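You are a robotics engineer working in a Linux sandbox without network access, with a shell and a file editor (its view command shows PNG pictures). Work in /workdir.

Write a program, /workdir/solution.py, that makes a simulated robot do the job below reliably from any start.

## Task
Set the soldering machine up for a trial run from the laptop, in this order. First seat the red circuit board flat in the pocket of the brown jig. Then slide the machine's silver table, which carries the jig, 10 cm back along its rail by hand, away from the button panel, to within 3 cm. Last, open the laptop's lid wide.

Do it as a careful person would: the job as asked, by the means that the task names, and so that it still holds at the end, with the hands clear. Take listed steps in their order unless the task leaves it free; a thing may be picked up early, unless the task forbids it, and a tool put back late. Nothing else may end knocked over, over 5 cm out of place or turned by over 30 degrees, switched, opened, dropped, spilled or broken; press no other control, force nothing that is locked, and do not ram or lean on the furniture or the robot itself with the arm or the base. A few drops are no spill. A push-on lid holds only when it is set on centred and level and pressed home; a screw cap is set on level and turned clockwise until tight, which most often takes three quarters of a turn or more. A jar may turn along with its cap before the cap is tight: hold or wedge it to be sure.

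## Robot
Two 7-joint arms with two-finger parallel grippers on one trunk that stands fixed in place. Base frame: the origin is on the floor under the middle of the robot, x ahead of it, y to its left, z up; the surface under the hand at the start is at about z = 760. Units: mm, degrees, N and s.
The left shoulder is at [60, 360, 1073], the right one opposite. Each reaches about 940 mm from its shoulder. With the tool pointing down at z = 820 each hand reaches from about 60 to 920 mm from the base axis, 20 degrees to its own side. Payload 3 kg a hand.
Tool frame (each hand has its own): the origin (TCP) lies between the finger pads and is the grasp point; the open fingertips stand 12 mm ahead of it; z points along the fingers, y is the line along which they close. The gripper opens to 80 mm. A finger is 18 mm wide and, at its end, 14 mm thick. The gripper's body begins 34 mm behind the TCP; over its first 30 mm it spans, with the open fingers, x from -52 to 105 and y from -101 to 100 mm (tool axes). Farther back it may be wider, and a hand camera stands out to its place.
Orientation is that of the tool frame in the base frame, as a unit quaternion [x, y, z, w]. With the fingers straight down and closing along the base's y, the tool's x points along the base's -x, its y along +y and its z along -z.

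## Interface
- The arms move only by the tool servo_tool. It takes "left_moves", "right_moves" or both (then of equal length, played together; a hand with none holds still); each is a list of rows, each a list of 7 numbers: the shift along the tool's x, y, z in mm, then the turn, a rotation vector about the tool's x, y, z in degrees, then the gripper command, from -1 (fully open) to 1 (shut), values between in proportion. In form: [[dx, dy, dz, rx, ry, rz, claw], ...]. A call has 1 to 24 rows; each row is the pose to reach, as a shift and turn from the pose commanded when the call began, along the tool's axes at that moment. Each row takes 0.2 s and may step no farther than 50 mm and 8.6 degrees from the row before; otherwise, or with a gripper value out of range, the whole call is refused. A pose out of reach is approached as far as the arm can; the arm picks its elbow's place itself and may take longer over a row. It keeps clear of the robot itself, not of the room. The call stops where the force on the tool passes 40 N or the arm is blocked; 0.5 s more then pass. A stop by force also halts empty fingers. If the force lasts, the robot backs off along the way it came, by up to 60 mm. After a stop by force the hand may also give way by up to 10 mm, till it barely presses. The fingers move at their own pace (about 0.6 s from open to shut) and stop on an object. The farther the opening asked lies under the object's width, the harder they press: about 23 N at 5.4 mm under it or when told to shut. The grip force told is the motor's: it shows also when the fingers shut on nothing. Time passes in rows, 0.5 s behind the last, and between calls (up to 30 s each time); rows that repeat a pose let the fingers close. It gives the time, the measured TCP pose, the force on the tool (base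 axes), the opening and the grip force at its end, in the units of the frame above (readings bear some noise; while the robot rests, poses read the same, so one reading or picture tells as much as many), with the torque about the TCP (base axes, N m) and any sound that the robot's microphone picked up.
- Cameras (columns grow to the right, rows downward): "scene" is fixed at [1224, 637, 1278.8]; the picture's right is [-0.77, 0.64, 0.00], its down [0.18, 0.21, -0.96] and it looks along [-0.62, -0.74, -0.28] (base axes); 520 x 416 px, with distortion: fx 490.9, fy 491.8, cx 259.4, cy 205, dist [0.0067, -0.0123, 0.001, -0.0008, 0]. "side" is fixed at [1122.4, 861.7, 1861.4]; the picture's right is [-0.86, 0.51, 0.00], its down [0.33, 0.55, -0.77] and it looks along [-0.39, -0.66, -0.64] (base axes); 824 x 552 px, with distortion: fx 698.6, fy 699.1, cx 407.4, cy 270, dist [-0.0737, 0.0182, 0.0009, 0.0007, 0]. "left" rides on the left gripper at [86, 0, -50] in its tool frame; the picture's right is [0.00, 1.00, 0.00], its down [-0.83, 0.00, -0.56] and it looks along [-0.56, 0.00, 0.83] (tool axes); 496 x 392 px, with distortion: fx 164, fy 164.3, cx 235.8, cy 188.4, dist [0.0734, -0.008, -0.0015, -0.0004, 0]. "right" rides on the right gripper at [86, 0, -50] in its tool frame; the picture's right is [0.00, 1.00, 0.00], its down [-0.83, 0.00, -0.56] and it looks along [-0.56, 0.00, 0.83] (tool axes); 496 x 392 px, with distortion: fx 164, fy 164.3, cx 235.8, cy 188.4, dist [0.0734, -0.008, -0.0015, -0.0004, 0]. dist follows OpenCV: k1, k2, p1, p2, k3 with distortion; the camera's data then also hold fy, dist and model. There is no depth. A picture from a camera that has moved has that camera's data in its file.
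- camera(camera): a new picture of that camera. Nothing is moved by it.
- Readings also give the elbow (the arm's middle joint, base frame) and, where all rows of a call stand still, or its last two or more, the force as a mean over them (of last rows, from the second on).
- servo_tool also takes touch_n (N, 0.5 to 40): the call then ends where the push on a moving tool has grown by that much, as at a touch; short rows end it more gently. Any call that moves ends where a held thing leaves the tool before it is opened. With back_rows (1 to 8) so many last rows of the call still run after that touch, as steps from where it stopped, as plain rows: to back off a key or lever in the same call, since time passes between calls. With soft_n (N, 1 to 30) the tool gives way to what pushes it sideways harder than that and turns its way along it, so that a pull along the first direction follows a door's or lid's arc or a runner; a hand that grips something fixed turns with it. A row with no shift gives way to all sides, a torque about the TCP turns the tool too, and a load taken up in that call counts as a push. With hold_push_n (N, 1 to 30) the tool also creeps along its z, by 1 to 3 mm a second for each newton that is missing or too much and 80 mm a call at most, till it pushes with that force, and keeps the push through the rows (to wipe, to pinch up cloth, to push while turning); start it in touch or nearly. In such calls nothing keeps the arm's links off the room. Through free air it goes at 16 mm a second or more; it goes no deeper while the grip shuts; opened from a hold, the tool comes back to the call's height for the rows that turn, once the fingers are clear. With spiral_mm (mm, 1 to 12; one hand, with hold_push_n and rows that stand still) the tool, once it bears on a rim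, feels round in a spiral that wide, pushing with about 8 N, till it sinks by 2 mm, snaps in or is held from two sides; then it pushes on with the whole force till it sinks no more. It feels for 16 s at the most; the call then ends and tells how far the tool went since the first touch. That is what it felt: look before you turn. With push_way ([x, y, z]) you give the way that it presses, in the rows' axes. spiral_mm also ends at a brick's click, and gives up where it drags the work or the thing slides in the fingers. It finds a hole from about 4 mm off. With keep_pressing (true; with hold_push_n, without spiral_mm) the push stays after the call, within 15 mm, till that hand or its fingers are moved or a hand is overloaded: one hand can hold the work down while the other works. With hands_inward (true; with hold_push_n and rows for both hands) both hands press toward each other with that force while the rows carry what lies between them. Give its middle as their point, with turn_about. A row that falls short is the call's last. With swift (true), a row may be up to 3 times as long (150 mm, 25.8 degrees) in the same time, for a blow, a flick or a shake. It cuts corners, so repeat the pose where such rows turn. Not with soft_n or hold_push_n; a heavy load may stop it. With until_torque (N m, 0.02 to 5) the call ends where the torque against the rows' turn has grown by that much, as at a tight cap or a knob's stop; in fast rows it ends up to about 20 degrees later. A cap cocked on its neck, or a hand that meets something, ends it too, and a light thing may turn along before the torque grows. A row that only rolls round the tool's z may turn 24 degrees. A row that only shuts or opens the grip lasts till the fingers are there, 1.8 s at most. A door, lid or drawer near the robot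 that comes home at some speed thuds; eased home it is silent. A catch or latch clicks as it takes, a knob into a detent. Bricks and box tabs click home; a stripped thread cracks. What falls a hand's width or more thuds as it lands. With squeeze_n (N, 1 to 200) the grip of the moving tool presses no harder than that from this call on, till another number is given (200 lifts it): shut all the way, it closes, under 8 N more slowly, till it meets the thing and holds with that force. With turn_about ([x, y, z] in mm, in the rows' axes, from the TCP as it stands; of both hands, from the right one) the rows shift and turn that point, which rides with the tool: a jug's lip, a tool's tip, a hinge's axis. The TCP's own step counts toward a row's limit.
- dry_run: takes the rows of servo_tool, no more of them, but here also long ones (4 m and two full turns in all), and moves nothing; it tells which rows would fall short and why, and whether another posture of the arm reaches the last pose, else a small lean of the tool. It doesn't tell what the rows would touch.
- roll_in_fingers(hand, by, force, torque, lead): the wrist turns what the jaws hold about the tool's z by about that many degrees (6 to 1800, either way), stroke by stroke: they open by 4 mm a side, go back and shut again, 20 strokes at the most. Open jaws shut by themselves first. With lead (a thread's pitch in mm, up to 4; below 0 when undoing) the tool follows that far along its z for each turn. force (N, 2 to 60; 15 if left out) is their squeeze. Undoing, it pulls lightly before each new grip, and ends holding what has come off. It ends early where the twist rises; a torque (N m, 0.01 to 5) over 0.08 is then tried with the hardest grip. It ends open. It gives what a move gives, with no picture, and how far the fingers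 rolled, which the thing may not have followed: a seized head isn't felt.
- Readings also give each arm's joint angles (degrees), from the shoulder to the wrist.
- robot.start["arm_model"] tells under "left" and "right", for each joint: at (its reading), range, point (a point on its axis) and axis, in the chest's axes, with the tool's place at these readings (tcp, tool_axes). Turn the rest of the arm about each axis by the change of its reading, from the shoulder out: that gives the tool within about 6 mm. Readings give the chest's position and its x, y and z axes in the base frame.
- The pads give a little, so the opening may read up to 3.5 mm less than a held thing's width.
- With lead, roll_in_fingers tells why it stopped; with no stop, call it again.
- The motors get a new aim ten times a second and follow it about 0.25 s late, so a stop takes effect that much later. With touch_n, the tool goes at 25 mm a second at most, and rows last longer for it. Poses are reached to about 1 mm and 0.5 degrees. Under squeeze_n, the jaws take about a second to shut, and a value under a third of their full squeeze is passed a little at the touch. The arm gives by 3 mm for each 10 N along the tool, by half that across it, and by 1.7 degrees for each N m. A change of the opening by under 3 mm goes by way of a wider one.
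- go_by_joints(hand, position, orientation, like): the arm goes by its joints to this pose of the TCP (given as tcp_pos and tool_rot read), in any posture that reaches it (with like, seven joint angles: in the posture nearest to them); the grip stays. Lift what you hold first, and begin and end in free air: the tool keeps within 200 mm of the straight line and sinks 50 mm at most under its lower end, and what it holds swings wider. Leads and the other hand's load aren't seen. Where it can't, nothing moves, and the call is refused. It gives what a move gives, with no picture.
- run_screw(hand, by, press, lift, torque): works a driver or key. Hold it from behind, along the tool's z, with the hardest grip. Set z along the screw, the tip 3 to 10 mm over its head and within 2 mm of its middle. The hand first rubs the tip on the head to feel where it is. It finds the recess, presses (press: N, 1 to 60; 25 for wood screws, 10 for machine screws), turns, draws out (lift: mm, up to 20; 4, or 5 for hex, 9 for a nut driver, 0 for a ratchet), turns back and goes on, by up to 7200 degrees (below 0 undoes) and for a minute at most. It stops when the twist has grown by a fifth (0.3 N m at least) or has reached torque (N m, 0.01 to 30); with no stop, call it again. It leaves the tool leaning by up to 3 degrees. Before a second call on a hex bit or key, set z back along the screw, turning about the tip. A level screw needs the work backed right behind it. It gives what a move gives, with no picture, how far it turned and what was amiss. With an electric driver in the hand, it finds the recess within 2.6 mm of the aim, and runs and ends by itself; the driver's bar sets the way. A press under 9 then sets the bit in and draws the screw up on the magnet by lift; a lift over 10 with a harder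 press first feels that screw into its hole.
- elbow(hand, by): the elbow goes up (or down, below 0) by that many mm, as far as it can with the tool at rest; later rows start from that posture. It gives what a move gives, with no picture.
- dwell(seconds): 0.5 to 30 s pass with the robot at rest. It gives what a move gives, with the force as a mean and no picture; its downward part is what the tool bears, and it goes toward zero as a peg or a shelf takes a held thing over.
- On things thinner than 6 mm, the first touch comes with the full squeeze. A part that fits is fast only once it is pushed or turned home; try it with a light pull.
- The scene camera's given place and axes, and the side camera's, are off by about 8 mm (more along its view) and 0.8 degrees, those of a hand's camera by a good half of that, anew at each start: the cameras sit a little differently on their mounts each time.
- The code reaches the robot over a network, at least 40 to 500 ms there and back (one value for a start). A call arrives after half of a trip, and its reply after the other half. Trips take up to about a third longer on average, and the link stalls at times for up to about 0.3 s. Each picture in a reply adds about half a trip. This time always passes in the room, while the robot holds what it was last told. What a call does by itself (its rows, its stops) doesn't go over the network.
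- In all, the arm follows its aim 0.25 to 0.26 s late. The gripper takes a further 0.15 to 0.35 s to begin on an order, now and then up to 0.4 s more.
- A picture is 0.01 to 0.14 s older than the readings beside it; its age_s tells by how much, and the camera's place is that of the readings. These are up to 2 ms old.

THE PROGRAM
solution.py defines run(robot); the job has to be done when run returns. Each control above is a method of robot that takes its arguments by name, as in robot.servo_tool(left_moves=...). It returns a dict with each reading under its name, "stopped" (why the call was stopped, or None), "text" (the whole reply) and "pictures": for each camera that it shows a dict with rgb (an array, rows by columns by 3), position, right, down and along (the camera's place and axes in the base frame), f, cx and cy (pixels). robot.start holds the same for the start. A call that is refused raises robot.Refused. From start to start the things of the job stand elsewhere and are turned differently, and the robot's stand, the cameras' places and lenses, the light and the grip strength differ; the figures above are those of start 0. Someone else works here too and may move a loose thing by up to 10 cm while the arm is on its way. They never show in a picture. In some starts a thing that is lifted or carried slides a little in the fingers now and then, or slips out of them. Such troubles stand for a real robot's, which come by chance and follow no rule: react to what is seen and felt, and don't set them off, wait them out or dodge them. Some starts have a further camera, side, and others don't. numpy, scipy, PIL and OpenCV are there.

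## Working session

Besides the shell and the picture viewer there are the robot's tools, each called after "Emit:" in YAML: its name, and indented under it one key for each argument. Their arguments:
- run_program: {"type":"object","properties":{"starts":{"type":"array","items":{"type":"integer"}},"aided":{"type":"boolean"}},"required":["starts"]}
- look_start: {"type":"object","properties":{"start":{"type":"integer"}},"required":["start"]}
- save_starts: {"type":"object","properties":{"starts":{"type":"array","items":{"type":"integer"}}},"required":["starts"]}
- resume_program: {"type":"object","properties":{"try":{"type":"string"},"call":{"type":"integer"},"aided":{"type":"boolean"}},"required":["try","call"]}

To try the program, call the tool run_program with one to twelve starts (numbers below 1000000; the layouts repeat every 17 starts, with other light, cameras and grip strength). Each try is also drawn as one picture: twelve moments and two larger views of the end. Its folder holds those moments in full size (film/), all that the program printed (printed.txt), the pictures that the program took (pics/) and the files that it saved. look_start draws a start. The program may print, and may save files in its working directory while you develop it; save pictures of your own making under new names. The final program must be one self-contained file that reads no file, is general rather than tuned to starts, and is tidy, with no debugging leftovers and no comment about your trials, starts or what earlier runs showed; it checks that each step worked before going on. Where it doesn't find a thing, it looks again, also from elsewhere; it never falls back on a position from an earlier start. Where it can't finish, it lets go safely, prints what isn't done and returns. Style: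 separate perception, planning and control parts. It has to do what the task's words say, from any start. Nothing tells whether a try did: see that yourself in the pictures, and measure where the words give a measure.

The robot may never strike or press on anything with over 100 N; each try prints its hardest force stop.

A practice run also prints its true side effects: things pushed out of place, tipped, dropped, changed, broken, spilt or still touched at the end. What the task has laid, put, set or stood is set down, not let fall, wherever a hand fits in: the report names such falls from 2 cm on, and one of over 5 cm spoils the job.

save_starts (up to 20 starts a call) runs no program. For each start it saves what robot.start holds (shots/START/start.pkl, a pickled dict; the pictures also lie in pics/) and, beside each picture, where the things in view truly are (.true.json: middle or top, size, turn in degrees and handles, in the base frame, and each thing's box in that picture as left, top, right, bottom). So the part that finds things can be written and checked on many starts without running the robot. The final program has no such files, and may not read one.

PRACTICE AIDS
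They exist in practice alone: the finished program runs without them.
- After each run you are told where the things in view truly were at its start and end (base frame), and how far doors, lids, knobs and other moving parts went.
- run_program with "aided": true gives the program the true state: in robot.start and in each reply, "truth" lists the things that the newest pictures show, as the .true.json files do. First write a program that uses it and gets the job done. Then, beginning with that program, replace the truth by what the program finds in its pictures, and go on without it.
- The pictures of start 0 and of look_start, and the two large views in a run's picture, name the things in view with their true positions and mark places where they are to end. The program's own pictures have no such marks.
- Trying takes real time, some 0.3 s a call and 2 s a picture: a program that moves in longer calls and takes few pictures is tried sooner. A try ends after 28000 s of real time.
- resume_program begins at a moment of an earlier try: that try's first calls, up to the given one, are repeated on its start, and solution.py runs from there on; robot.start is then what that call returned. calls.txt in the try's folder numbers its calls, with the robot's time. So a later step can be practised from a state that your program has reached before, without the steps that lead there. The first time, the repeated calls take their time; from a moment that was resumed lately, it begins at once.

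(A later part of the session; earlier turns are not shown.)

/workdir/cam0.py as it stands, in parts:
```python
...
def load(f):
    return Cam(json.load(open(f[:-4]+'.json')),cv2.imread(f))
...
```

View /workdir/runs/047_start264/film.png

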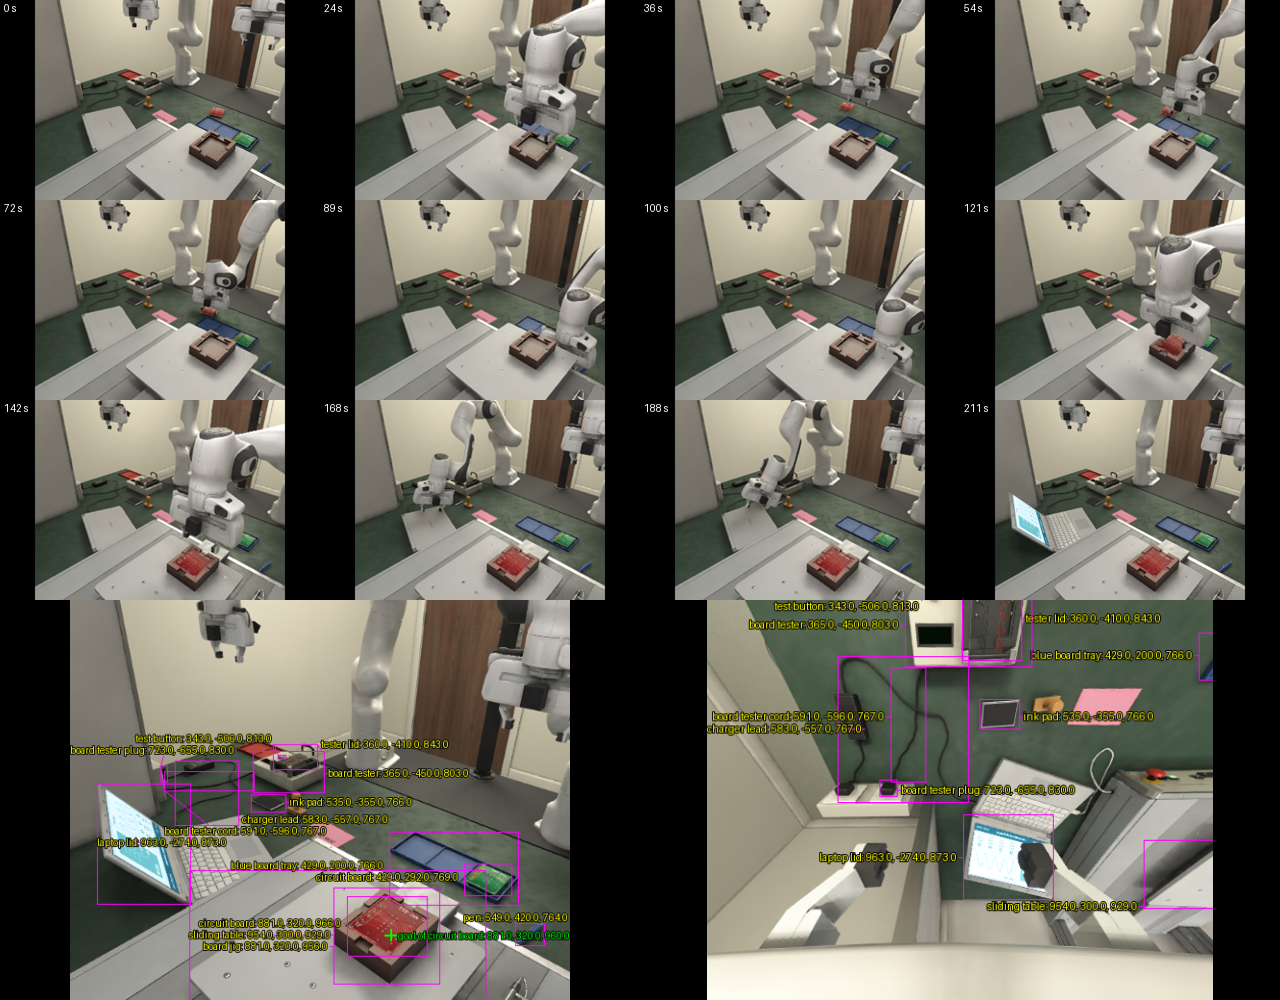

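```bash
cd /workdir && cat sheet.py; cat calls.py; head -c 3000 runs/047_start264/calls.txt; ls runs/047_start264/pics | grep png | tr '\n' ' '
```

```text
import sys,glob,cv2,numpy as np,json
run,a,b=sys.argv[1],int(sys.argv[2]),int(sys.argv[3]); cols=int(sys.argv[4]) if len(sys.argv)>4 else 6
fs=[f for f in sorted(glob.glob(f'runs/{run}/pics/*left.png')) if a<=int(f.split('/')[-1][:3])<=b]
print([(f.split('/')[-1][:3],[round(x) for x in json.load(open(f[:-3]+'json'))['position']]) for f in fs])
ims=[]
for f in fs:
    im=cv2.imread(f)[40:340,90:390]; im=cv2.resize(im,(250,250),interpolation=cv2.INTER_AREA); cv2.putText(im,f.split('/')[-1][:3],(4,16),0,0.55,(0,255,255),1); ims.append(im)
while len(ims)%cols: ims.append(ims[0]*0)
cv2.imwrite('v/a.png',np.vstack([np.hstack(ims[i:i+cols]) for i in range(0,len(ims),cols)]))
import pickle,sys,numpy as np
np.set_printoptions(suppress=True,linewidth=200)
log=pickle.load(open(sys.argv[1]+'/log.pkl','rb')); a,b=int(sys.argv[2]),int(sys.argv[3]); s=sys.argv[4] if len(sys.argv)>4 else 'left'
for k,(n,kw,o) in enumerate(log):
    if not a<=k<=b: continue
    if n=='camera':
        T=[(t['name'][:7],t.get('centre') or t.get('top'),t.get('yaw'),t.get('tilt')) for t in o.get('truth',[]) if t['name']=='board jig' or (t['name']=='circuit board' and t['size'][2]==12)]
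        print(k,'cam',T)
    else:
        m=kw.get(s+'_moves'); ex={x:y for x,y in kw.items() if 'moves' not in x}
        print(k,n[:5],len(m) if m else '',round(m[-1][6],2) if m else '',ex or '',o[s+'_tcp_pos'],'F',o[s+'_contact_force'],'gap',o[s+'_finger_gap'],o[s+'_grip_force'],(o['stopped'] or '')[:90], [l for l in o['text'].split('\n') if 'sound' in l.lower() or 'heard' in l.lower()] or '')
1 2.4 s servo_tool
2 3.9 s servo_tool
3 4.0 s camera
4 6.3 s servo_tool
5 6.4 s camera
6 9.4 s servo_tool
7 9.5 s camera
8 11.8 s servo_tool
9 11.9 s camera
10 14.1 s servo_tool
11 14.2 s camera
12 16.3 s servo_tool
13 16.4 s camera
14 23.8 s servo_tool
15 27.4 s servo_tool
16 27.4 s camera
17 30.1 s servo_tool
18 31.9 s servo_tool
19 32.0 s camera
20 33.5 s servo_tool
21 33.6 s camera
22 36.0 s servo_tool
23 37.3 s servo_tool
24 38.3 s servo_tool
25 38.4 s camera
26 41.3 s servo_tool
27 41.4 s camera
28 41.7 s camera
29 43.3 s servo_tool
30 44.3 s servo_tool
31 46.1 s servo_tool
32 46.2 s camera
33 48.1 s servo_tool
34 49.5 s servo_tool
35 49.5 s camera
36 52.1 s servo_tool
37 53.5 s servo_tool
38 56.2 s servo_tool
39 57.8 s servo_tool
40 58.8 s servo_tool
41 58.9 s camera
42 61.8 s servo_tool
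43 63.4 s servo_tool
44 63.5 s camera
45 65.1 s servo_tool
46 65.1 s camera
47 65.4 s camera
48 67.0 s servo_tool
49 68.0 s servo_tool
50 69.6 s servo_tool
51 69.7 s camera
52 71.5 s servo_tool
53 72.9 s servo_tool
54 73.0 s camera
55 77.6 s servo_tool
56 79.2 s servo_tool
57 82.2 s servo_tool
58 83.2 s servo_tool
59 83.3 s camera
60 85.3 s servo_tool
61 86.9 s servo_tool
62 87.0 s camera
63 88.5 s servo_tool
64 88.6 s camera
65 88.8 s camera
66 90.5 s servo_tool
67 91.5 s servo_tool
68 93.0 s servo_tool
69 94.6 s servo_tool
70 94.7 s camera
71 95.8 s servo_tool
72 97.4 s servo_tool
73 98.4 s servo_tool
74 100.0 s servo_tool
75 100.1 s camera
76 102.0 s servo_tool
77 103.3 s servo_tool
78 103.4 s camera
79 106.8 s servo_tool
80 106.9 s camera
81 111.9 s servo_tool
82 112.0 s camera
83 114.0 s servo_tool
84 114.1 s camera
85 117.5 s servo_tool
86 118.6 s servo_tool
87 119.6 s servo_tool
88 120.6 s servo_tool
89 122.0 s servo_tool
90 122.1 s camera
91 123.8 s servo_tool
92 127.6 s servo_tool
93 130.2 s servo_tool
94 134.4 s servo_tool
95 135.6 s servo_tool
96 136.6 s servo_tool
97 138.2 s servo_tool
98 139.4 s servo_tool
99 140.8 s servo_tool
100 142.5 s servo_tool
101 143.4 s servo_tool
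102 144.5 s servo_tool
103 145.6 s servo_tool
104 145.7 s camera
105 147.0 s servo_tool
106 148.0 s servo_tool
107 149.1 s servo_tool
108 150.0 s servo_tool
109 150.3 s camera
110 152.6 s servo_tool
111 153.5 s servo_tool
112 156.7 s servo_tool
113 158.4 s servo_tool
114 158.5 s camera
115 160.5 s servo_tool
116 160.6 s camera
117 164.4 s servo_tool
118 166.7 s servo_tool
119 168.3 s servo_tool
120 169.9 s servo_tool
121 171.9 s servo_tool
122 172.9 s servo_tool
123 176.3 s servo_tool
124 178.1 s servo_tool
125 182.3 s servo_tool
126 183.5 s servo_tool
127 185.1 s servo_tool
128 187.7 s servo_tool
129 193.2 s servo_tool
130 198.6 s servo_tool
131 202.2 s servo_tool
132 204.4 s servo_tool
133 207.2 s servo_tool
134 207.5 s camera
135 208.5 s servo_tool
136 210.8 s servo_tool
000_left.png 000_right.png 000_scene.png 000_side.png 003_left.png 006_left.png 008_left.png 011_left.png 013_left.png 015_left.png 019_left.png 023_left.png 025_left.png 030_left.png 033_left.png 034_left.png 038_left.png 042_left.png 050_left.png 053_left.png 056_left.png 057_left.png 061_left.png 065_left.png 072_left.png 075_left.png 078_left.png 079_left.png 085_left.png 091_left.png 094_left.png 097_left.png 099_left.png 102_left.png 109_left.png 127_left.png 133_left.png 140_right.png 142_right.png 164_right.png 
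```

```bash
cd /workdir && python3 sheet.py 047_start264 19 102 6
```

```text
[('019', [216, -4, 1143]), ('023', [214, 47, 952]), ('025', [214, 49, 857]), ('030', [203, -8, 856]), ('033', [201, -19, 856]), ('034', [201, -19, 856]), ('038', [201, -19, 826]), ('042', [200, -19, 857]), ('050', [344, 160, 1110]), ('053', [237, 22, 948]), ('056', [236, 20, 858]), ('057', [236, 20, 858]), ('061', [237, 20, 828]), ('065', [237, 20, 857]), ('072', [534, 319, 1110]), ('075', [519, 362, 948]), ('078', [517, 361, 858]), ('079', [517, 361, 858]), ('085', [518, 362, 831]), ('091', [538, 362, 827]), ('094', [539, 361, 857]), ('097', [711, 319, 1064]), ('099', [712, 319, 1044]), ('102', [722, 319, 1048])]
```

View /workdir/v/a.png

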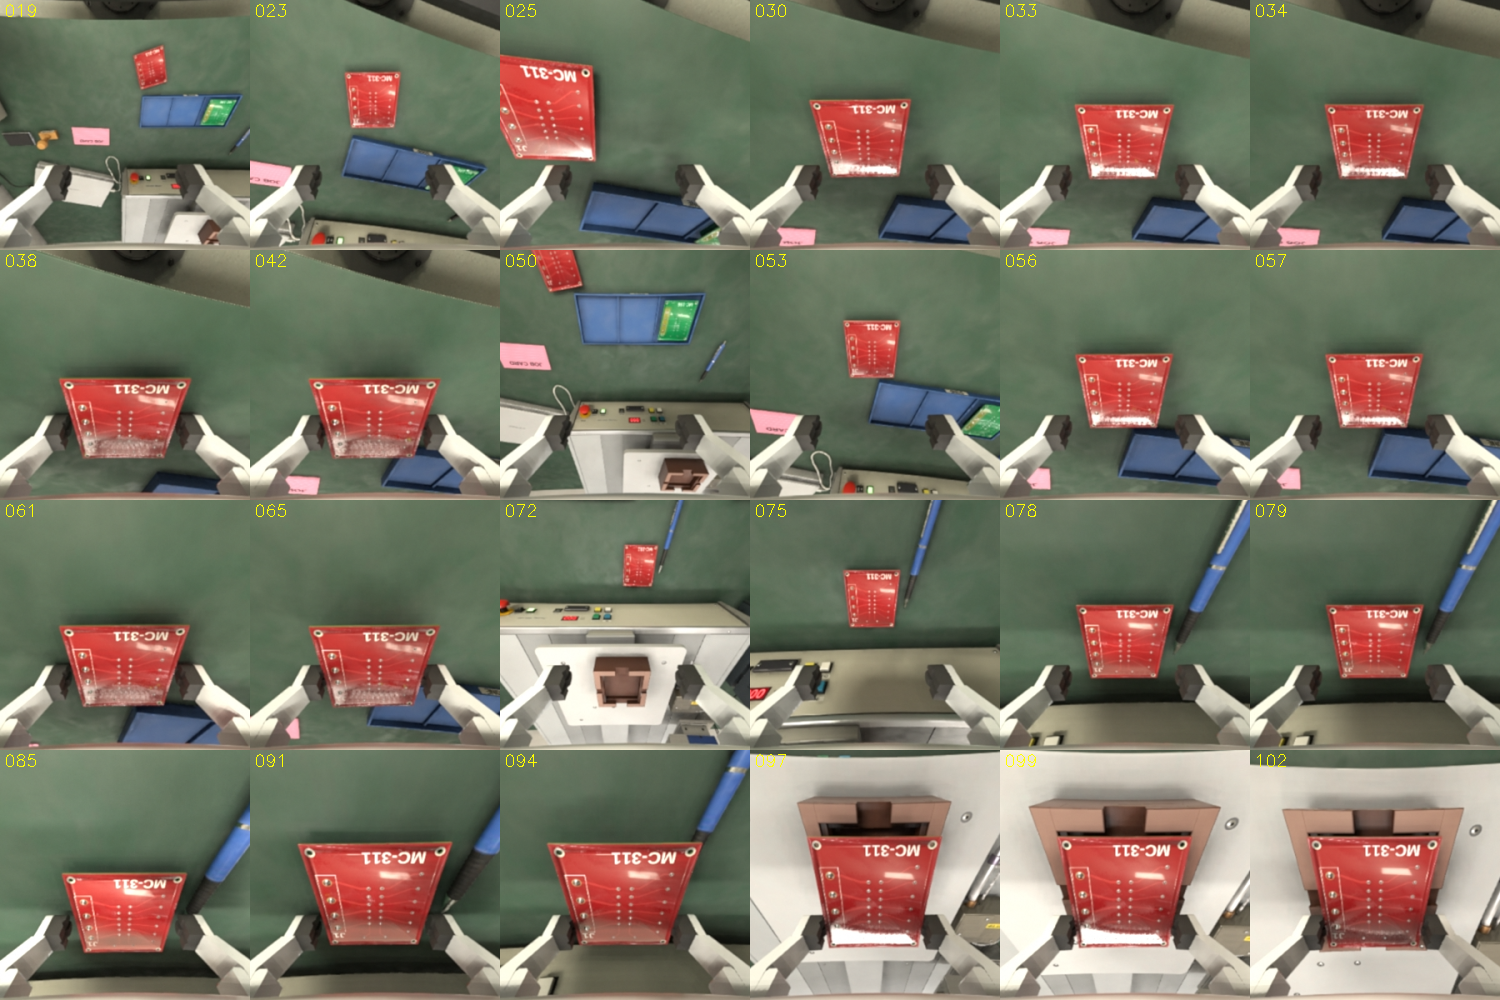

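```bash
cd /workdir && cat > d28.py <<'E'
import cv2,json,numpy as np
run='runs/047_start264/pics/'
def view(n):
    im=cv2.imread(run+n+'_left.png'); c=json.load(open(run+n+'_left.json'))
    xs=np.arange(470,640,0.5); ys=np.arange(350,470,0.5)
    X,Y=np.meshgrid(xs,ys,indexing='ij'); P=np.stack([X,Y,np.full_like(X,767.)],-1)-np.array(c['position'])
    u=P@np.array(c['right'])/(P@np.array(c['along'])); v=P@np.array(c['down'])/(P@np.array(c['along']))
    k=c['dist']; r=u*u+v*v; g=1+k[0]*r+k[1]*r*r
    o=cv2.remap(im,(c['f']*u*g+c['cx']).astype('f4'),(c['fy']*v*g+c['cy']).astype('f4'),cv2.INTER_CUBIC)
    cv2.putText(o,n,(4,16),0,0.55,(0,255,255),1); return o
ims=[view(n) for n in ['050','072','075','078','085','091','094']]
cv2.imwrite('v/a.png',np.hstack(ims))
E
python3 d28.py; grep -n "def \|^class \|^[A-Z_]* *=" solution.py | head -220
```

```text
15:UP = np.array([0.0, 0.0, 1.0])
16:BENCH_Z = 760.0
19:BOARD_SIZE = (88.0, 72.0)
20:BOARD_HEIGHT = 12.0
21:BOARD_THICKNESS = 2.8
22:PARTS_WIDTH = 61.0
23:PARTS_HEIGHT = 9.0
24:BOARD_CORNERS = np.array([(1, 1, 0), (-1, 1, 0), (-1, -1, 0), (1, -1, 0)]) * (*BOARD_SIZE, 0) / 2
25:JIG_SIZE = (114.0, 95.0)
26:POCKET_SIZE = (91.3, 75.4)
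27:JIG_NOTCHES = (15.0, 23.0)
28:JIG_HEIGHT = 32.0
29:TABLE_HEIGHT = 180.0
30:LID_SIZE = (212.0, 318.0)
31:LID_THICKNESS = 8.0
32:LAPTOP_HEIGHT = 35.0
33:HINGE_RADIUS = 203.5
34:HINGE_DEPTH = 5.0
35:SCREEN_SIZE = (171.0, 298.0)
36:SCREEN_RADIUS = 108.5
39:FINGERTIP = 12.0
40:FINGER_WIDTH = 18.0
41:FINGER_THICKNESS = 14.0
42:FULL_GAP = 80.0
43:CAMERA_PLACE = (86.0, 0.0, -50.6)
44:BODY_CORNERS = np.array(list(itertools.product((-52.0, 105.0), (-101.0, 101.0), (-34.0, -64.0))))
47:class Failure(Exception):
52:class Pose:
58:    def level(pos, yaw):
62:    def yaw(self):
67:    def tilt(self):
70:    def axis(self, index):
73:    def at(self, local):
76:    def levelled(self):
79:    def shifted(self, shift):
82:    def at_height(self, height):
85:    def backed(self, distance):
88:    def inverse(self):
91:    def __mul__(self, other):
94:    def distance(self, other):
97:    def angle(self, other):
101:def facing(thing, yaw):
108:def lid_pose(hinge, angle):
117:MOUNT_SIGMA = np.array([0.5, 0.5, 0.5, 4.0, 4.0, 7.0])
118:JIG_CONTRAST = (2.5, -1.0, -1.0)
119:BOARD_CONTRAST = (1.0, -1.0, 0.0)
120:LID_CONTRAST = (0.5, 0.0, 0.5)
122:SIDE_FACE_SHIFT = np.array([-0.9, 0.0, 0.0])
125:class Eye:
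132:    def __init__(self, picture, tool):
140:class View:
143:    def __init__(self, picture, eye, tool, gap):
158:    def project(self, points, mount=None):
175:    def sample(image, pixels):
179:    def contrast(self, weights):
182:    def excess(self, channel, other):
187:    def redness(self):
191:    def hide(self, corners):
198:def ramp(values, no, yes):
203:def search_level(view, evidence, centre, reach, step, yaws, size):
228:def outline(size, spacing, notches=(0.0, 0.0), outward=1):
240:JIG_OUTSIDE = outline(JIG_SIZE, 3.0, JIG_NOTCHES)
241:JIG_OUTLINE = np.concatenate([JIG_OUTSIDE, outline(POCKET_SIZE, 3.0, JIG_NOTCHES, -1)])
242:BOARD_OUTLINE = outline(BOARD_SIZE, 2.5)
243:BOARD_FACE = np.array(list(itertools.product(np.linspace(-0.9, 0.9, 20), repeat=2))) @ np.diag(BOARD_CORNERS[0])[:2]
244:LID_OUTLINE = outline(LID_SIZE, 10.0)
247:def find_edges(view, image, pose, model, reach, mount):
276:def fit_outline(views, contrast, model, guess, sigma, reaches, calibrate=False):
288:    def unpack(values):
292:    def misses(values, edges):
297:    def cost(values, edges, slack):
313:def brown_evidence(view):
319:def spot_jig(view):
328:def measure_jig(view, guess):
338:def calibrate_on_jig(views, guess):
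346:    def misses(values):
358:def red_evidence(view):
367:def patch_poses(view, evidence):
385:def fit_board(view, start):
392:def is_wrong_way_up(view, board):
401:def search_board(view, centres, reach, allowed, guesses=()):
412:def measure_board(view, guess, reach, turn=30.0):
414:    def near(found):
423:def board_in_hand(view, held):
430:def remeasure_jig(view, guess, model, least_quality=0.5):
436:def track_jig(view, jig):
442:def measure_laptop(view):
456:def measure_lid_angle(view, hinge):
479:SHOULDERS = {"left": np.array([60.0, 360.0]), "right": np.array([60.0, -360.0])}
480:PANEL_FRONT = -97.0
481:STOP_BUTTON_SIDE = -240.0
482:STOP_BUTTON_LENGTH = 20.0
483:GRIP_DEPTH = 7.0
484:FINGER_PLAY = 4.0
485:CARRY_HEIGHT = 36.0
486:LOW_CARRY_Z = BENCH_Z + 90.0
487:FRONT_SPOT = np.array([-205.0, 0.0, 0.0])
488:LEANING_SLOPE = 0.08
489:FINGER_STAGGER = 28.0
490:TABLE_TRAVEL = 100.0
491:TABLE_EDGE_DEPTH = JIG_HEIGHT + 6.0
492:LID_GOAL = 127.0
493:LID_WIDE = 117.0
494:LID_CATCH_SIDE = -100.0
495:LID_CATCH_LEAN = 15.0
496:LID_CATCH_ANGLE = 5.5
497:LID_CATCH_FORCES = (11.0, 12.0, 13.0, 13.0, 13.0)
498:LID_FIRST_LIFT = 34.0
499:LID_HOOK_DEPTH = 13.0
500:LOWER_PAD_TIP = np.array([0.0, FULL_GAP / 2, FINGERTIP])
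503:def hand_turn(lean=0.0, roll=0.0):
508:def hand_at(frame, place, yaw=0.0, lean=0.0, roll=0.0, point=(0.0, 0.0, 0.0)):
514:def hand_down(x, y, z, yaw=0.0):
518:REST = {"left": hand_down(480, 330, 1150), "right": hand_down(540, -480, 1180)}
519:HANDOVER = hand_at(Pose.level((420, 0, 970), -90), (0, 0, 0), lean=90)
520:JIG_LOOKOUTS = [hand_down(560, y, 1180) for y in (240, 100, 400, -50)]
521:BOARD_LOOKOUTS = [hand_down(x, y, 1090) for x, y in ((300, 0), (460, 200), (380, -140), (620, 220), (760, 220),
523:LAPTOP_LOOKOUTS = [hand_down(x, y, 1120) for x, y in ((620, -280), (620, -420), (560, -150), (480, -330))]
526:def calibration_poses(jig):
532:def lookouts_past_board(jig):
537:def for_wrist(board, side):
543:def turning_forwards(tool, goal):
548:def over_board(board, height, along=0.0, across=0.0, lean=0.0):
553:def body_is_clear(tool, machine):
565:def can_rest_at(board, machine):
573:def viewpoint(board, height, machine):
586:def grips(board, machine):
599:def grip_depth(held):
605:def carry_route(tool, held, jig, machine):
614:def off_the_panel(board, machine):
620:def off_the_obstacle(board, torque):
627:def dragging_stroke(board, machine, shift, turn):
637:def other_face(board):
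641:def second_grip(board, first):
647:def to_seat(tool, board, jig, height):
652:def seat_error(board, jig):
657:def corner_miss(error):
662:def is_seated(error):
666:def coaxing_stroke(board, jig):
684:def at_table_edge(jig, distance):
690:def at_lid_edge(edge, x, z, lean=LID_CATCH_LEAN):
695:def hinge_of(edge):
699:def hooking_lid(edge, angle):
708:def lid_lookouts(hinge):
712:def glide(start, goal, count):
719:def interpolate(start, goals, step, turn):
732:MAX_ROWS = 24
733:POSTURE_CHANGE_Z = BENCH_Z + 360.0
736:class Arm:
739:    def __init__(self, robot, readings, side):
745:    def read(self, name):
749:    def pose(self):
753:    def gap(self):
756:    def look(self):
759:    def _rows(self, origin, poses):
765:    def play(self, poses, **options):
776:    def move(self, *goals, step=45.0, turn=8.0, **options):
780:    def travel(self, *goals):
796:    def is_at(self, goal):
799:    def feel(self, goal, force=2.5, step=3.0):
803:    def shift(self, vector, step=20.0):
806:    def rise_to(self, height):
810:    def press(self, poses, way, force):
814:    def set_opening(self, opening):
823:ATTEMPTS = 14
826:class BoardLost(Exception):
830:def holds_board(arm):
834:def let_go(arm):
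842:def park(arm):
848:def find_jig(arm):
869:def find_board(arm, machine, lookouts):
883:def close_in_on_board(arm, board, machine):
904:def drag_board(arm, contact, path, opening):
915:def reach_round_board(arm, board, machine, wrong_way_up):
943:def carry(arm, *goals, step=40.0):
951:def pick_board(arm, board, machine, wrong_way_up):
960:def turn_board_over(holder, other, held, place):
980:def look_past_board(arm, held):
990:def follow_jig(arm, held, jig):
1004:def lower_board(arm, jig, held):
1025:def settle_board(arm, jig):
1050:def seat_board(arm, helper, machine):
1074:def touch_table_edge(arm, machine):
1086:def push_table(arm, machine):
1105:def refind_jig(arm, expected):
1117:def slide_table(arm, machine, jig):
1126:def find_laptop(arm):
1139:def feel_lid_edge(arm, edge):
1153:def catch_lid(arm, edge, force):
1166:def swing_lid(arm, edge, start):
1173:def inspect_lid(arm, edge):
1184:def ease_lid_shut(arm, edge):
1193:def open_laptop(arm):
1216:def run(robot):
```

View /workdir/v/a.png

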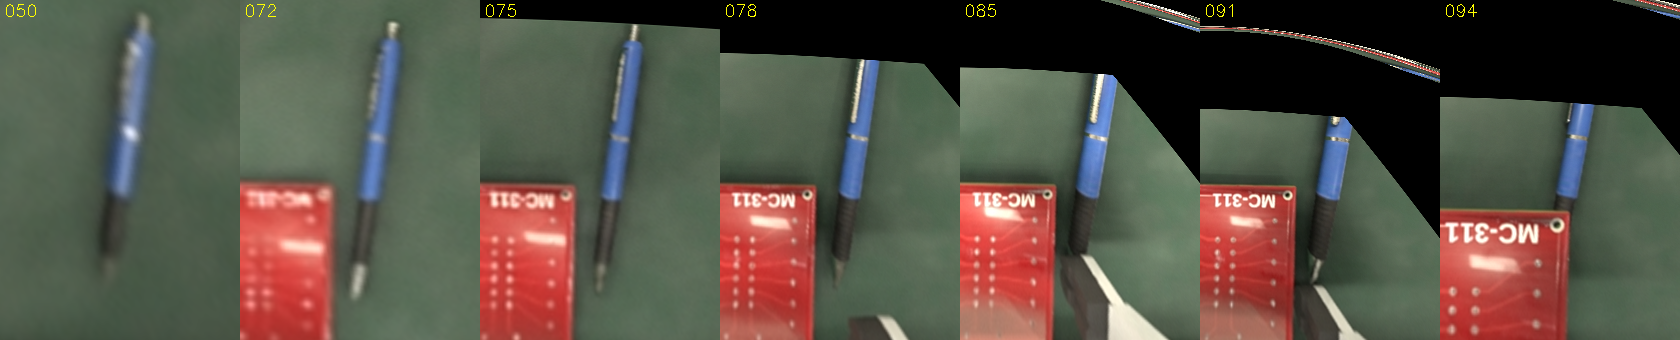

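```bash
cd /workdir && sed -n 1,476p solution.py
```

```text
"""Set the soldering machine up: seat the red board, slide the table back, open the laptop.

The left hand does the board and the table, the right hand the laptop.  Everything is found with
the hand cameras and by touch.  Units are mm, degrees and N, in the robot's base frame.
"""
import contextlib
import itertools
from dataclasses import dataclass

import cv2
import numpy as np
from scipy.optimize import least_squares
from scipy.spatial.transform import Rotation

UP = np.array([0.0, 0.0, 1.0])
BENCH_Z = 760.0

# Shapes of the things.  A size is (along the thing's x, along its y).
BOARD_SIZE = (88.0, 72.0)
BOARD_HEIGHT = 12.0
BOARD_THICKNESS = 2.8
PARTS_WIDTH = 61.0
PARTS_HEIGHT = 9.0
BOARD_CORNERS = np.array([(1, 1, 0), (-1, 1, 0), (-1, -1, 0), (1, -1, 0)]) * (*BOARD_SIZE, 0) / 2
JIG_SIZE = (114.0, 95.0)
POCKET_SIZE = (91.3, 75.4)
JIG_NOTCHES = (15.0, 23.0)
JIG_HEIGHT = 32.0
TABLE_HEIGHT = 180.0
LID_SIZE = (212.0, 318.0)
LID_THICKNESS = 8.0
LAPTOP_HEIGHT = 35.0
HINGE_RADIUS = 203.5
HINGE_DEPTH = 5.0
SCREEN_SIZE = (171.0, 298.0)
SCREEN_RADIUS = 108.5

# The gripper, in its tool frame.
FINGERTIP = 12.0
FINGER_WIDTH = 18.0
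FINGER_THICKNESS = 14.0
FULL_GAP = 80.0
CAMERA_PLACE = (86.0, 0.0, -50.6)
BODY_CORNERS = np.array(list(itertools.product((-52.0, 105.0), (-101.0, 101.0), (-34.0, -64.0))))


class Failure(Exception):
    """A step could not be done."""


@dataclass(frozen=True)
class Pose:
    """A place and an orientation."""
    pos: np.ndarray
    rot: Rotation

    @staticmethod
    def level(pos, yaw):
        return Pose(np.array(pos, float), Rotation.from_euler("z", yaw, degrees=True))

    @property
    def yaw(self):
        x = self.axis(0)
        return float(np.degrees(np.arctan2(x[1], x[0])))

    @property
    def tilt(self):
        return float(np.degrees(np.arccos(min(1.0, abs(self.axis(2)[2])))))

    def axis(self, index):
        return self.rot.as_matrix()[:, index]

    def at(self, local):
        return self.pos + self.rot.apply(local)

    def levelled(self):
        return Pose.level(self.pos, self.yaw)

    def shifted(self, shift):
        return Pose(self.pos + shift, self.rot)

    def at_height(self, height):
        return Pose(np.array([*self.pos[:2], height]), self.rot)

    def backed(self, distance):
        return self.shifted(-distance * self.axis(2))

    def inverse(self):
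        return Pose(-self.rot.inv().apply(self.pos), self.rot.inv())

    def __mul__(self, other):
        return Pose(self.at(other.pos), self.rot * other.rot)

    def distance(self, other):
        return float(np.linalg.norm(self.pos - other.pos))

    def angle(self, other):
        return float(np.degrees((self.rot.inv() * other.rot).magnitude()))


def facing(thing, yaw):
    """Of a symmetric thing's two poses half a turn apart, the one whose yaw is nearer to `yaw`."""
    if np.cos(np.radians(thing.yaw - yaw)) >= 0:
        return thing
    return thing * Pose.level((0, 0, 0), 180)


def lid_pose(hinge, angle):
    """The lid's frame at an opening angle: the hinge's frame, turned about its y."""
    return hinge * Pose(np.zeros(3), Rotation.from_euler("y", angle, degrees=True))


# ======================================================================================
# Perception
# ======================================================================================

MOUNT_SIGMA = np.array([0.5, 0.5, 0.5, 4.0, 4.0, 7.0])
JIG_CONTRAST = (2.5, -1.0, -1.0)
BOARD_CONTRAST = (1.0, -1.0, 0.0)
LID_CONTRAST = (0.5, 0.0, 0.5)
# A held board shows its red side face to the camera, and so seems to lie a little nearer to it.
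SIDE_FACE_SHIFT = np.array([-0.9, 0.0, 0.0])


class Eye:
    """What is learnt about one hand camera: how it really sits on its mount, and its colour cast.

    The bias is the level shift between the places told of the camera and of the hand.  The cast is
    read off the gripper's grey housing, which fills the bottom of each picture.
    """

    def __init__(self, picture, tool):
        offset, along = picture["position"] - tool.at(CAMERA_PLACE), np.array(picture["along"])
        self.bias = offset - along * offset[2] / along[2]
        self.mount = np.zeros(6)
        housing = picture["rgb"][-len(picture["rgb"]) // 14:].reshape(-1, 3) + 1.0
        self.gains = 1 / np.median(housing / housing.mean(1, keepdims=True), 0)


class View:
    """One picture of a hand camera, with the pose and the opening of the hand that took it."""

    def __init__(self, picture, eye, tool, gap):
        self.eye, self.tool = eye, tool
        self.rgb = (picture["rgb"] * eye.gains).astype(np.float32)
        axes = np.array([picture["right"], picture["down"], picture["along"]], float).T
        self.camera = Pose(picture["position"] - eye.bias, Rotation.from_matrix(axes))
        self.focal = np.array([picture["f"], picture.get("fy", picture["f"])])
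        self.centre = np.array([picture["cx"], picture["cy"]])
        self.distortion = np.array(picture.get("dist", np.zeros(5)), float)
        self.clear = np.zeros(self.rgb.shape[:2], np.float32)
        self.clear[2:int(0.9 * len(self.clear)), 2:-2] = 1
        for side in (-1, 1):
            tip = [(x, side * (gap / 2 + y), z) for x in (-10, 10) for y in (-1, 15) for z in (-8, 13)]
            root = [(x, side * (gap / 2 + y), -30) for x in (-12, 12) for y in (3, 28)]
            self.hide(tool.at(tip + root))

    def project(self, points, mount=None):
        """Pixels of points in the base frame; far off the picture for those out of sight."""
        mount = self.eye.mount if mount is None else mount
        camera = self.camera * Pose(mount[3:], Rotation.from_rotvec(mount[:3], degrees=True))
        local = (np.asarray(points) - camera.pos) @ camera.rot.as_matrix()
        depth = np.maximum(local[..., 2], 1e-3)
        x, y = local[..., 0] / depth, local[..., 1] / depth
        hidden = x * x + y * y > 4.5
        x, y = np.where(hidden, 0.0, x), np.where(hidden, 0.0, y)
        k1, k2, p1, p2, k3 = self.distortion
        r2 = x * x + y * y
        radial = 1 + r2 * (k1 + r2 * (k2 + r2 * k3))
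        bent = np.stack([x * radial + 2 * p1 * x * y + p2 * (r2 + 2 * x * x),
                         y * radial + 2 * p2 * x * y + p1 * (r2 + 2 * y * y)], -1)
        return np.where(hidden[..., None], -1000.0, bent * self.focal + self.centre)

    @staticmethod
    def sample(image, pixels):
        grid = pixels.reshape(pixels.shape[0], -1, 2).astype(np.float32)
        return cv2.remap(image, grid[..., 0], grid[..., 1], cv2.INTER_LINEAR).reshape(pixels.shape[:-1])

    def contrast(self, weights):
        return self.rgb @ np.float32(weights)

    def excess(self, channel, other):
        """By what share one colour channel exceeds another, for each pixel."""
        soft = cv2.GaussianBlur(self.rgb, (0, 0), 0.8)
        return (soft[..., channel] - soft[..., other]) / (np.maximum(soft[..., channel], soft[..., other]) + 15)

    def redness(self):
        """By what share red exceeds both green and blue: high for pure red, but not for pink."""
        return np.minimum(self.excess(0, 1), self.excess(0, 2))

    def hide(self, corners):
        """Leave out of all later measurements what lies behind a solid with these corners."""
        hull = cv2.convexHull(np.int32(self.project(corners)))
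        cv2.fillConvexPoly(self.clear, hull, 0)
        cv2.polylines(self.clear, [hull], True, 0, 4 if self.eye.mount.any() else 12)


def ramp(values, no, yes):
    """Evidence from -1 (at `no`) to 1 (at `yes`)."""
    return np.clip(2 * (values - no) / (yes - no) - 1, -1, 1).astype(np.float32)


def search_level(view, evidence, centre, reach, step, yaws, size):
    """Best level placement of a rectangle near `centre` and at its height.

    The evidence should be 1 on the shape and -1 around it.  Gives the pose and a score up to 1.
    """
    margin = 0.15 * min(size)
    radius = int(np.hypot(*size) / 2 / step + margin / step) + 1
    span = np.arange(-int(reach / step) - radius, int(reach / step) + radius + 1) * step
    grid = np.stack([*np.meshgrid(span, span, indexing="ij"), np.zeros((len(span),) * 2)], -1) + centre
    plan = view.sample(evidence * view.clear, view.project(grid))
    gx, gy = np.meshgrid(*[np.arange(-radius, radius + 1) * step] * 2, indexing="ij")
    best = (None, -1.0)
    for yaw in yaws:
        c, s = np.cos(np.radians(yaw)), np.sin(np.radians(yaw))
        x, y = np.abs(c * gx + s * gy), np.abs(c * gy - s * gx)
        shape = (x < size[0] / 2) & (y < size[1] / 2)
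        around = (x < size[0] / 2 + margin) & (y < size[1] / 2 + margin) & ~shape
        stencil = np.float32(shape / shape.sum() - around / around.sum()) / 2
        scores = cv2.matchTemplate(plan, stencil, cv2.TM_CCORR)
        i, j = np.unravel_index(scores.argmax(), scores.shape)
        if scores[i, j] > best[1]:
            best = (Pose.level(grid[i + radius, j + radius], yaw), float(scores[i, j]))
    return best


def outline(size, spacing, notches=(0.0, 0.0), outward=1):
    """Points on a rectangle's sides, rows of: place, direction along the side, direction off the face."""
    rows = []
    for axis, sign in itertools.product((0, 1), (-1, 1)):
        along, across = np.eye(3)[axis], sign * np.eye(3)[1 - axis]
        half = size[axis] / 2 - spacing
        for t in np.linspace(-half, half, int(2 * half / spacing) + 1):
            if not notches[axis] or abs(t) > notches[axis] / 2 + spacing:
                rows.append([t * along + size[1 - axis] / 2 * across, along, outward * across])
    return np.array(rows)


JIG_OUTSIDE = outline(JIG_SIZE, 3.0, JIG_NOTCHES)
JIG_OUTLINE = np.concatenate([JIG_OUTSIDE, outline(POCKET_SIZE, 3.0, JIG_NOTCHES, -1)])
BOARD_OUTLINE = outline(BOARD_SIZE, 2.5)
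BOARD_FACE = np.array(list(itertools.product(np.linspace(-0.9, 0.9, 20), repeat=2))) @ np.diag(BOARD_CORNERS[0])[:2]
LID_OUTLINE = outline(LID_SIZE, 10.0)


def find_edges(view, image, pose, model, reach, mount):
    """Where the picture falls off most steeply across each model edge, within `reach` mm.

    Gives the model points that were seen, their edge pixels and normals, and how many were in sight.
    """
    points = pose.at(model[:, 0])
    pixels = view.project(points, mount)
    along = view.project(points + pose.rot.apply(model[:, 1]), mount) - pixels
    off = view.project(points + pose.rot.apply(model[:, 2]), mount) - pixels
    along /= np.linalg.norm(along, axis=1, keepdims=True) + 1e-9
    normal = np.stack([-along[:, 1], along[:, 0]], 1)
    scale = (normal * off).sum(1)
    normal *= np.sign(scale)[:, None]
    limit = np.clip(reach * np.abs(scale), 2.0, 25.0)[:, None]
    steps = np.arange(-np.ceil(limit.max()) - 2, np.ceil(limit.max()) + 2.1, 0.5)
    line = pixels[:, None] + steps[None, :, None] * normal[:, None]
    profile = np.mean([view.sample(image, line + t * along[:, None]) for t in (-2, -1, 0, 1, 2)], 0)
    fall = -np.gradient(cv2.GaussianBlur(profile, (9, 1), 1.5), axis=1)
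    window = np.abs(steps) <= limit
    peak = np.where(window, fall * (1 - 0.4 * (steps / limit) ** 2), -np.inf).argmax(1)
    rows = np.arange(len(peak))
    before, top, after = (fall[rows, peak + k] for k in (-1, 0, 1))
    offset = steps[peak] + 0.25 * np.clip((after - before) / np.maximum(2 * top - before - after, 1e-6), -2, 2)
    found = pixels + offset[:, None] * normal
    in_sight = np.minimum(view.sample(view.clear, pixels), view.sample(view.clear, found)) > 0.99
    seen = in_sight & (top > 1.2) & (top >= before) & (top >= after)
    return model[seen, 0], found[seen], normal[seen], int(in_sight.sum())


def fit_outline(views, contrast, model, guess, sigma, reaches, calibrate=False):
    """Refine a pose until the model's edges lie on those of the pictures.

    `sigma` tells how far the guess may be off: shifts, then turns, along the thing's own axes.
    With `calibrate` the camera's mount is fitted too.  Gives the pose, the mount, and the share of
    the outline in sight that lies on an edge.
    """
    images = [view.contrast(contrast) for view in views]
    known_mount = views[0].eye.mount
    sigma = np.concatenate([sigma, MOUNT_SIGMA]) if calibrate else np.array(sigma, float)
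    state = np.concatenate([np.zeros(6), known_mount]) if calibrate else np.zeros(6)

    def unpack(values):
        moved = guess * Pose(values[:3], Rotation.from_rotvec(values[3:6], degrees=True))
        return moved, values[6:] if calibrate else known_mount

    def misses(values, edges):
        pose, mount = unpack(values)
        return np.concatenate([((view.project(pose.at(points), mount) - found) * normal).sum(1)
                               for view, (points, found, normal, _) in zip(views, edges) if len(points)])

    def cost(values, edges, slack):
        miss = misses(values, edges)
        robust = np.sign(miss) * slack * np.sqrt(np.log1p((miss / slack) ** 2))
        return np.concatenate([robust, values / sigma])

    for reach in reaches:
        pose, mount = unpack(state)
        edges = [find_edges(view, image, pose, model, reach, mount) for view, image in zip(views, images)]
        if sum(len(found[0]) for found in edges) < 20:
            return guess, known_mount, 0.0
        slack = max(0.4, reach / 4)
        state = least_squares(cost, state, args=(edges, slack), x_scale=sigma, method="lm", xtol=1e-4).x
    in_sight = max(sum(found[3] for found in edges), len(views) * len(model) / 2)
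    return (*unpack(state), float((np.abs(misses(state, edges)) < 1.0).sum() / in_sight))


def brown_evidence(view):
    warm = view.excess(0, 1)
    return np.minimum(np.minimum(ramp(warm, 0.04, 0.12), ramp(warm, 0.5, 0.4)),
                      np.minimum(ramp(view.excess(1, 2), -0.1, -0.03), ramp(view.excess(1, 2), 0.35, 0.25)))


def spot_jig(view):
    """Rough pose of the jig's top from afar, or None."""
    middle = BENCH_Z + TABLE_HEIGHT + 0.7 * JIG_HEIGHT
    centre = np.array([*(view.tool.pos[:2] + (150, 0)), middle])
    pose, score = search_level(view, brown_evidence(view), centre, 330, 4.0, range(-90, 90, 6),
                               (JIG_SIZE[0] + 12, JIG_SIZE[1] + 4))
    return facing(pose, 0.0).shifted(0.3 * JIG_HEIGHT * UP) if score > 0.6 else None


def measure_jig(view, guess):
    """Pose of the empty jig's top from close by, or None."""
    yaws = guess.yaw + np.arange(-44, 45, 2)
    found, _ = search_level(view, brown_evidence(view), guess.pos, 120, 2.0, yaws, JIG_SIZE)
    fits = [fit_outline([view], JIG_CONTRAST, JIG_OUTLINE, found * Pose.level((x, y, 0), 0),
                        (5, 5, 6, 0.4, 0.4, 3), (5, 3, 1.5)) for x in (-7, 0, 7, 14) for y in (-5, 0, 5)]
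    pose, _, quality = max(fits, key=lambda fit: fit[2])
    return pose.levelled() if quality > 0.65 else None


def calibrate_on_jig(views, guess):
    """Fit the camera's mount and the jig's pose together.  The views must differ in orientation."""
    eye, points = views[0].eye, JIG_OUTSIDE[::10, 0]
    sightings = [(view, measure_jig(view, guess)) for view in views]
    sightings = [(view, view.project(seen.at(points))) for view, seen in sightings if seen]
    if len(sightings) < 3:
        return None

    def misses(values):
        placed = (guess * Pose.level(values[:3], values[3])).at(points)
        return np.concatenate([(view.project(placed, values[4:]) - pixels).ravel() for view, pixels in sightings]
                              + [values[4:] / MOUNT_SIGMA])

    rough = least_squares(misses, np.zeros(10), loss="soft_l1").x
    eye.mount = rough[4:]
    pose, eye.mount, quality = fit_outline(views, JIG_CONTRAST, JIG_OUTLINE, guess * Pose.level(rough[:3], rough[3]),
                                           (10, 10, 10, 0.02, 0.02, 3), (3, 2, 1.2, 1.2), calibrate=True)
    return pose.levelled() if quality > 0.6 else None


def red_evidence(view):
    """Red by its hue, and by its strength as well: shaded brown has nearly the hue of glossy red."""
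    redness = view.redness()
    strength = cv2.GaussianBlur(view.contrast(BOARD_CONTRAST), (0, 0), 0.8)
    vivid = strength[(redness > 0.5) & (view.clear > 0)]
    full = np.percentile(vivid, 70) if len(vivid) > 100 else 100.0
    return np.minimum(ramp(redness, 0.15, 0.4), ramp(strength, 0.15 * full, 0.65 * full))


def patch_poses(view, evidence):
    """The poses, however tilted, at which the board would cover one of the patches of evidence."""
    patches = cv2.morphologyEx(np.uint8(evidence * view.clear > 0), cv2.MORPH_CLOSE, np.ones((3, 3), np.uint8))
    lens = np.array([[view.focal[0], 0, view.centre[0]], [0, view.focal[1], view.centre[1]], [0, 0, 1]])
    for contour in cv2.findContours(patches, cv2.RETR_EXTERNAL, cv2.CHAIN_APPROX_SIMPLE)[0]:
        corners = cv2.convexHull(contour, clockwise=True)[:, 0]
        if len(corners) < 4 or cv2.contourArea(corners) < 200:
            continue
        while len(corners) > 4:
            corners = max((np.delete(corners, k, 0) for k in range(len(corners))), key=cv2.contourArea)
        for first in (0, 1):
            _, turns, places, _ = cv2.solvePnPGeneric(BOARD_CORNERS, np.roll(corners, first, 0).astype(float), lens,
                                                      view.distortion, flags=cv2.SOLVEPNP_IPPE)
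            for turn, place in zip(turns, places):
                if np.isfinite(turn).all() and np.isfinite(place).all():
                    yield view.camera * Pose(place.ravel(), Rotation.from_rotvec(turn.ravel()))


def fit_board(view, start):
    """The board's pose near a starting pose, and how well it explains the picture, up to 1."""
    pose, _, quality = fit_outline([view], BOARD_CONTRAST, BOARD_OUTLINE, start, (8, 8, 8, 5, 5, 5), (9, 5, 2.5, 1.2))
    redness = np.percentile(view.sample(view.redness(), view.project(pose.at(BOARD_FACE))), 75)
    return pose, quality if redness > 0.33 else 0.0


def is_wrong_way_up(view, board):
    """Whether the board shows its parts.  They are green, or grey and darker than glare on the red is."""
    pixels = view.project(board.at(BOARD_FACE))
    red, redness, clear = (view.sample(image, pixels)
                           for image in (view.contrast((1, 0, 0)), view.excess(0, 1), view.clear))
    parts = (redness < -0.04) | ((redness < 0.06) & (red < np.median(red)))
    return (parts & (clear > 0.99)).mean() > 0.09


def search_board(view, centres, reach, allowed, guesses=()):
    """Pose of the board's upper face at an allowed place, or None.  It lies within `reach` of a centre."""
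    red = red_evidence(view)
    starts = [search_level(view, red, centre, reach, 2.0 if reach < 150 else 4.0, range(first, first + 90, 6),
                           BOARD_SIZE)[0] for centre in centres for first in (-45, 45)]
    fits = [fit_board(view, start) for start in (*guesses, *starts, *patch_poses(view, red))]
    fits = [(pose, quality - pose.tilt / 400) for pose, quality in fits
            if allowed(pose) and (quality > 0.7 or quality > 0.55 and is_wrong_way_up(view, pose))]
    return max(fits, key=lambda fit: fit[1])[0] if fits else None


def measure_board(view, guess, reach, turn=30.0):
    """Exact pose of the board's upper face, or None.  It is within `reach` and `turn` of the guess."""
    def near(found):
        return found.distance(guess) < reach and facing(found, guess.yaw).angle(guess) < turn

    pose, quality = fit_board(view, guess)
    if quality < 0.82 or not near(pose):
        pose = search_board(view, [guess.pos], reach, near, [guess])
    return pose and facing(pose, guess.yaw)


def board_in_hand(view, held):
    """The held board's pose in the tool frame, as the picture shows it now midway between the fingers."""
    seen = measure_board(view, view.tool * held, 25)
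    seen = seen and view.tool.inverse() * seen
    return seen.shifted(SIDE_FACE_SHIFT) if seen and abs(seen.pos[1]) < 3.0 else held


def remeasure_jig(view, guess, model, least_quality=0.5):
    """Pose of the jig's top by some of its edges, from a guess that is good to a few mm, or None."""
    pose, _, quality = fit_outline([view], JIG_CONTRAST, model, guess, (3, 3, 0.5, 0.2, 0.2, 2), (6, 3, 1.2))
    return pose.levelled() if quality > least_quality else None


def track_jig(view, jig):
    """The jig's pose as seen past the held board, or the known one if too little of it shows."""
    seen = remeasure_jig(view, jig, JIG_OUTLINE)
    return seen.at_height(jig.pos[2]) if seen else jig


def measure_laptop(view):
    """Pose of the shut lid's top, x pointing away from the robot to the hinge, or None."""
    green, brightness = view.excess(1, 0), view.rgb.mean(2)
    bench = np.median(brightness[green > 0.08]) if (green > 0.08).any() else 60.0
    silver = np.minimum(ramp(np.abs(green), 0.13, 0.05), ramp(brightness, 1.1 * bench, 1.6 * bench))
    centre = np.array([*(view.tool.pos[:2] + (130, 0)), BENCH_Z + LAPTOP_HEIGHT])
    pose, score = search_level(view, silver, centre, 300, 5.0, range(-60, 61, 3), (LID_SIZE[0] + 15, LID_SIZE[1]))
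    if score < 0.65:
        return None
    pose, _, quality = fit_outline([view], LID_CONTRAST, LID_OUTLINE, pose.shifted(8 * pose.axis(0)),
                                   (10, 10, 4, 0.3, 0.3, 3), (14, 8, 4))
    return pose.levelled() if quality > 0.5 else None


def measure_lid_angle(view, hinge):
    """How far the lid stands open, or None: its lit screen is bright or blue, unlike what is around it."""
    blue = np.minimum(ramp(view.excess(2, 0), 0.07, 0.17), ramp(view.excess(1, 0), 0.05, 0.15))
    blue = np.minimum(blue, ramp(view.rgb[..., 2], 70, 110))
    brightest = np.percentile(view.rgb[..., 2], 99)
    lit = np.maximum(blue, ramp(view.rgb[..., 2], 0.8 * brightest, 0.97 * brightest))
    x, y = np.meshgrid(*[np.linspace(-0.62, 0.62, 50)] * 2)
    inside = np.maximum(np.abs(x), np.abs(y)) < 0.5
    points = np.stack([x * SCREEN_SIZE[0] - SCREEN_RADIUS, y * SCREEN_SIZE[1], 0 * x + HINGE_DEPTH - LID_THICKNESS], -1)
    best = (None, 0.35)
    for angle in range(40, 141):
        pixels = view.project(lid_pose(hinge, angle).at(points.reshape(-1, 3))).reshape(*x.shape, 2)
        light = view.sample(lit * view.clear, pixels)
        score = (light[inside].mean() - light[~inside].mean()) / 2
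        if score > best[1] and (view.sample(blue, pixels)[inside] > 0).mean() > 0.08:
            best = (angle, score)
    return best[0]


# ======================================================================================
# Planning
```

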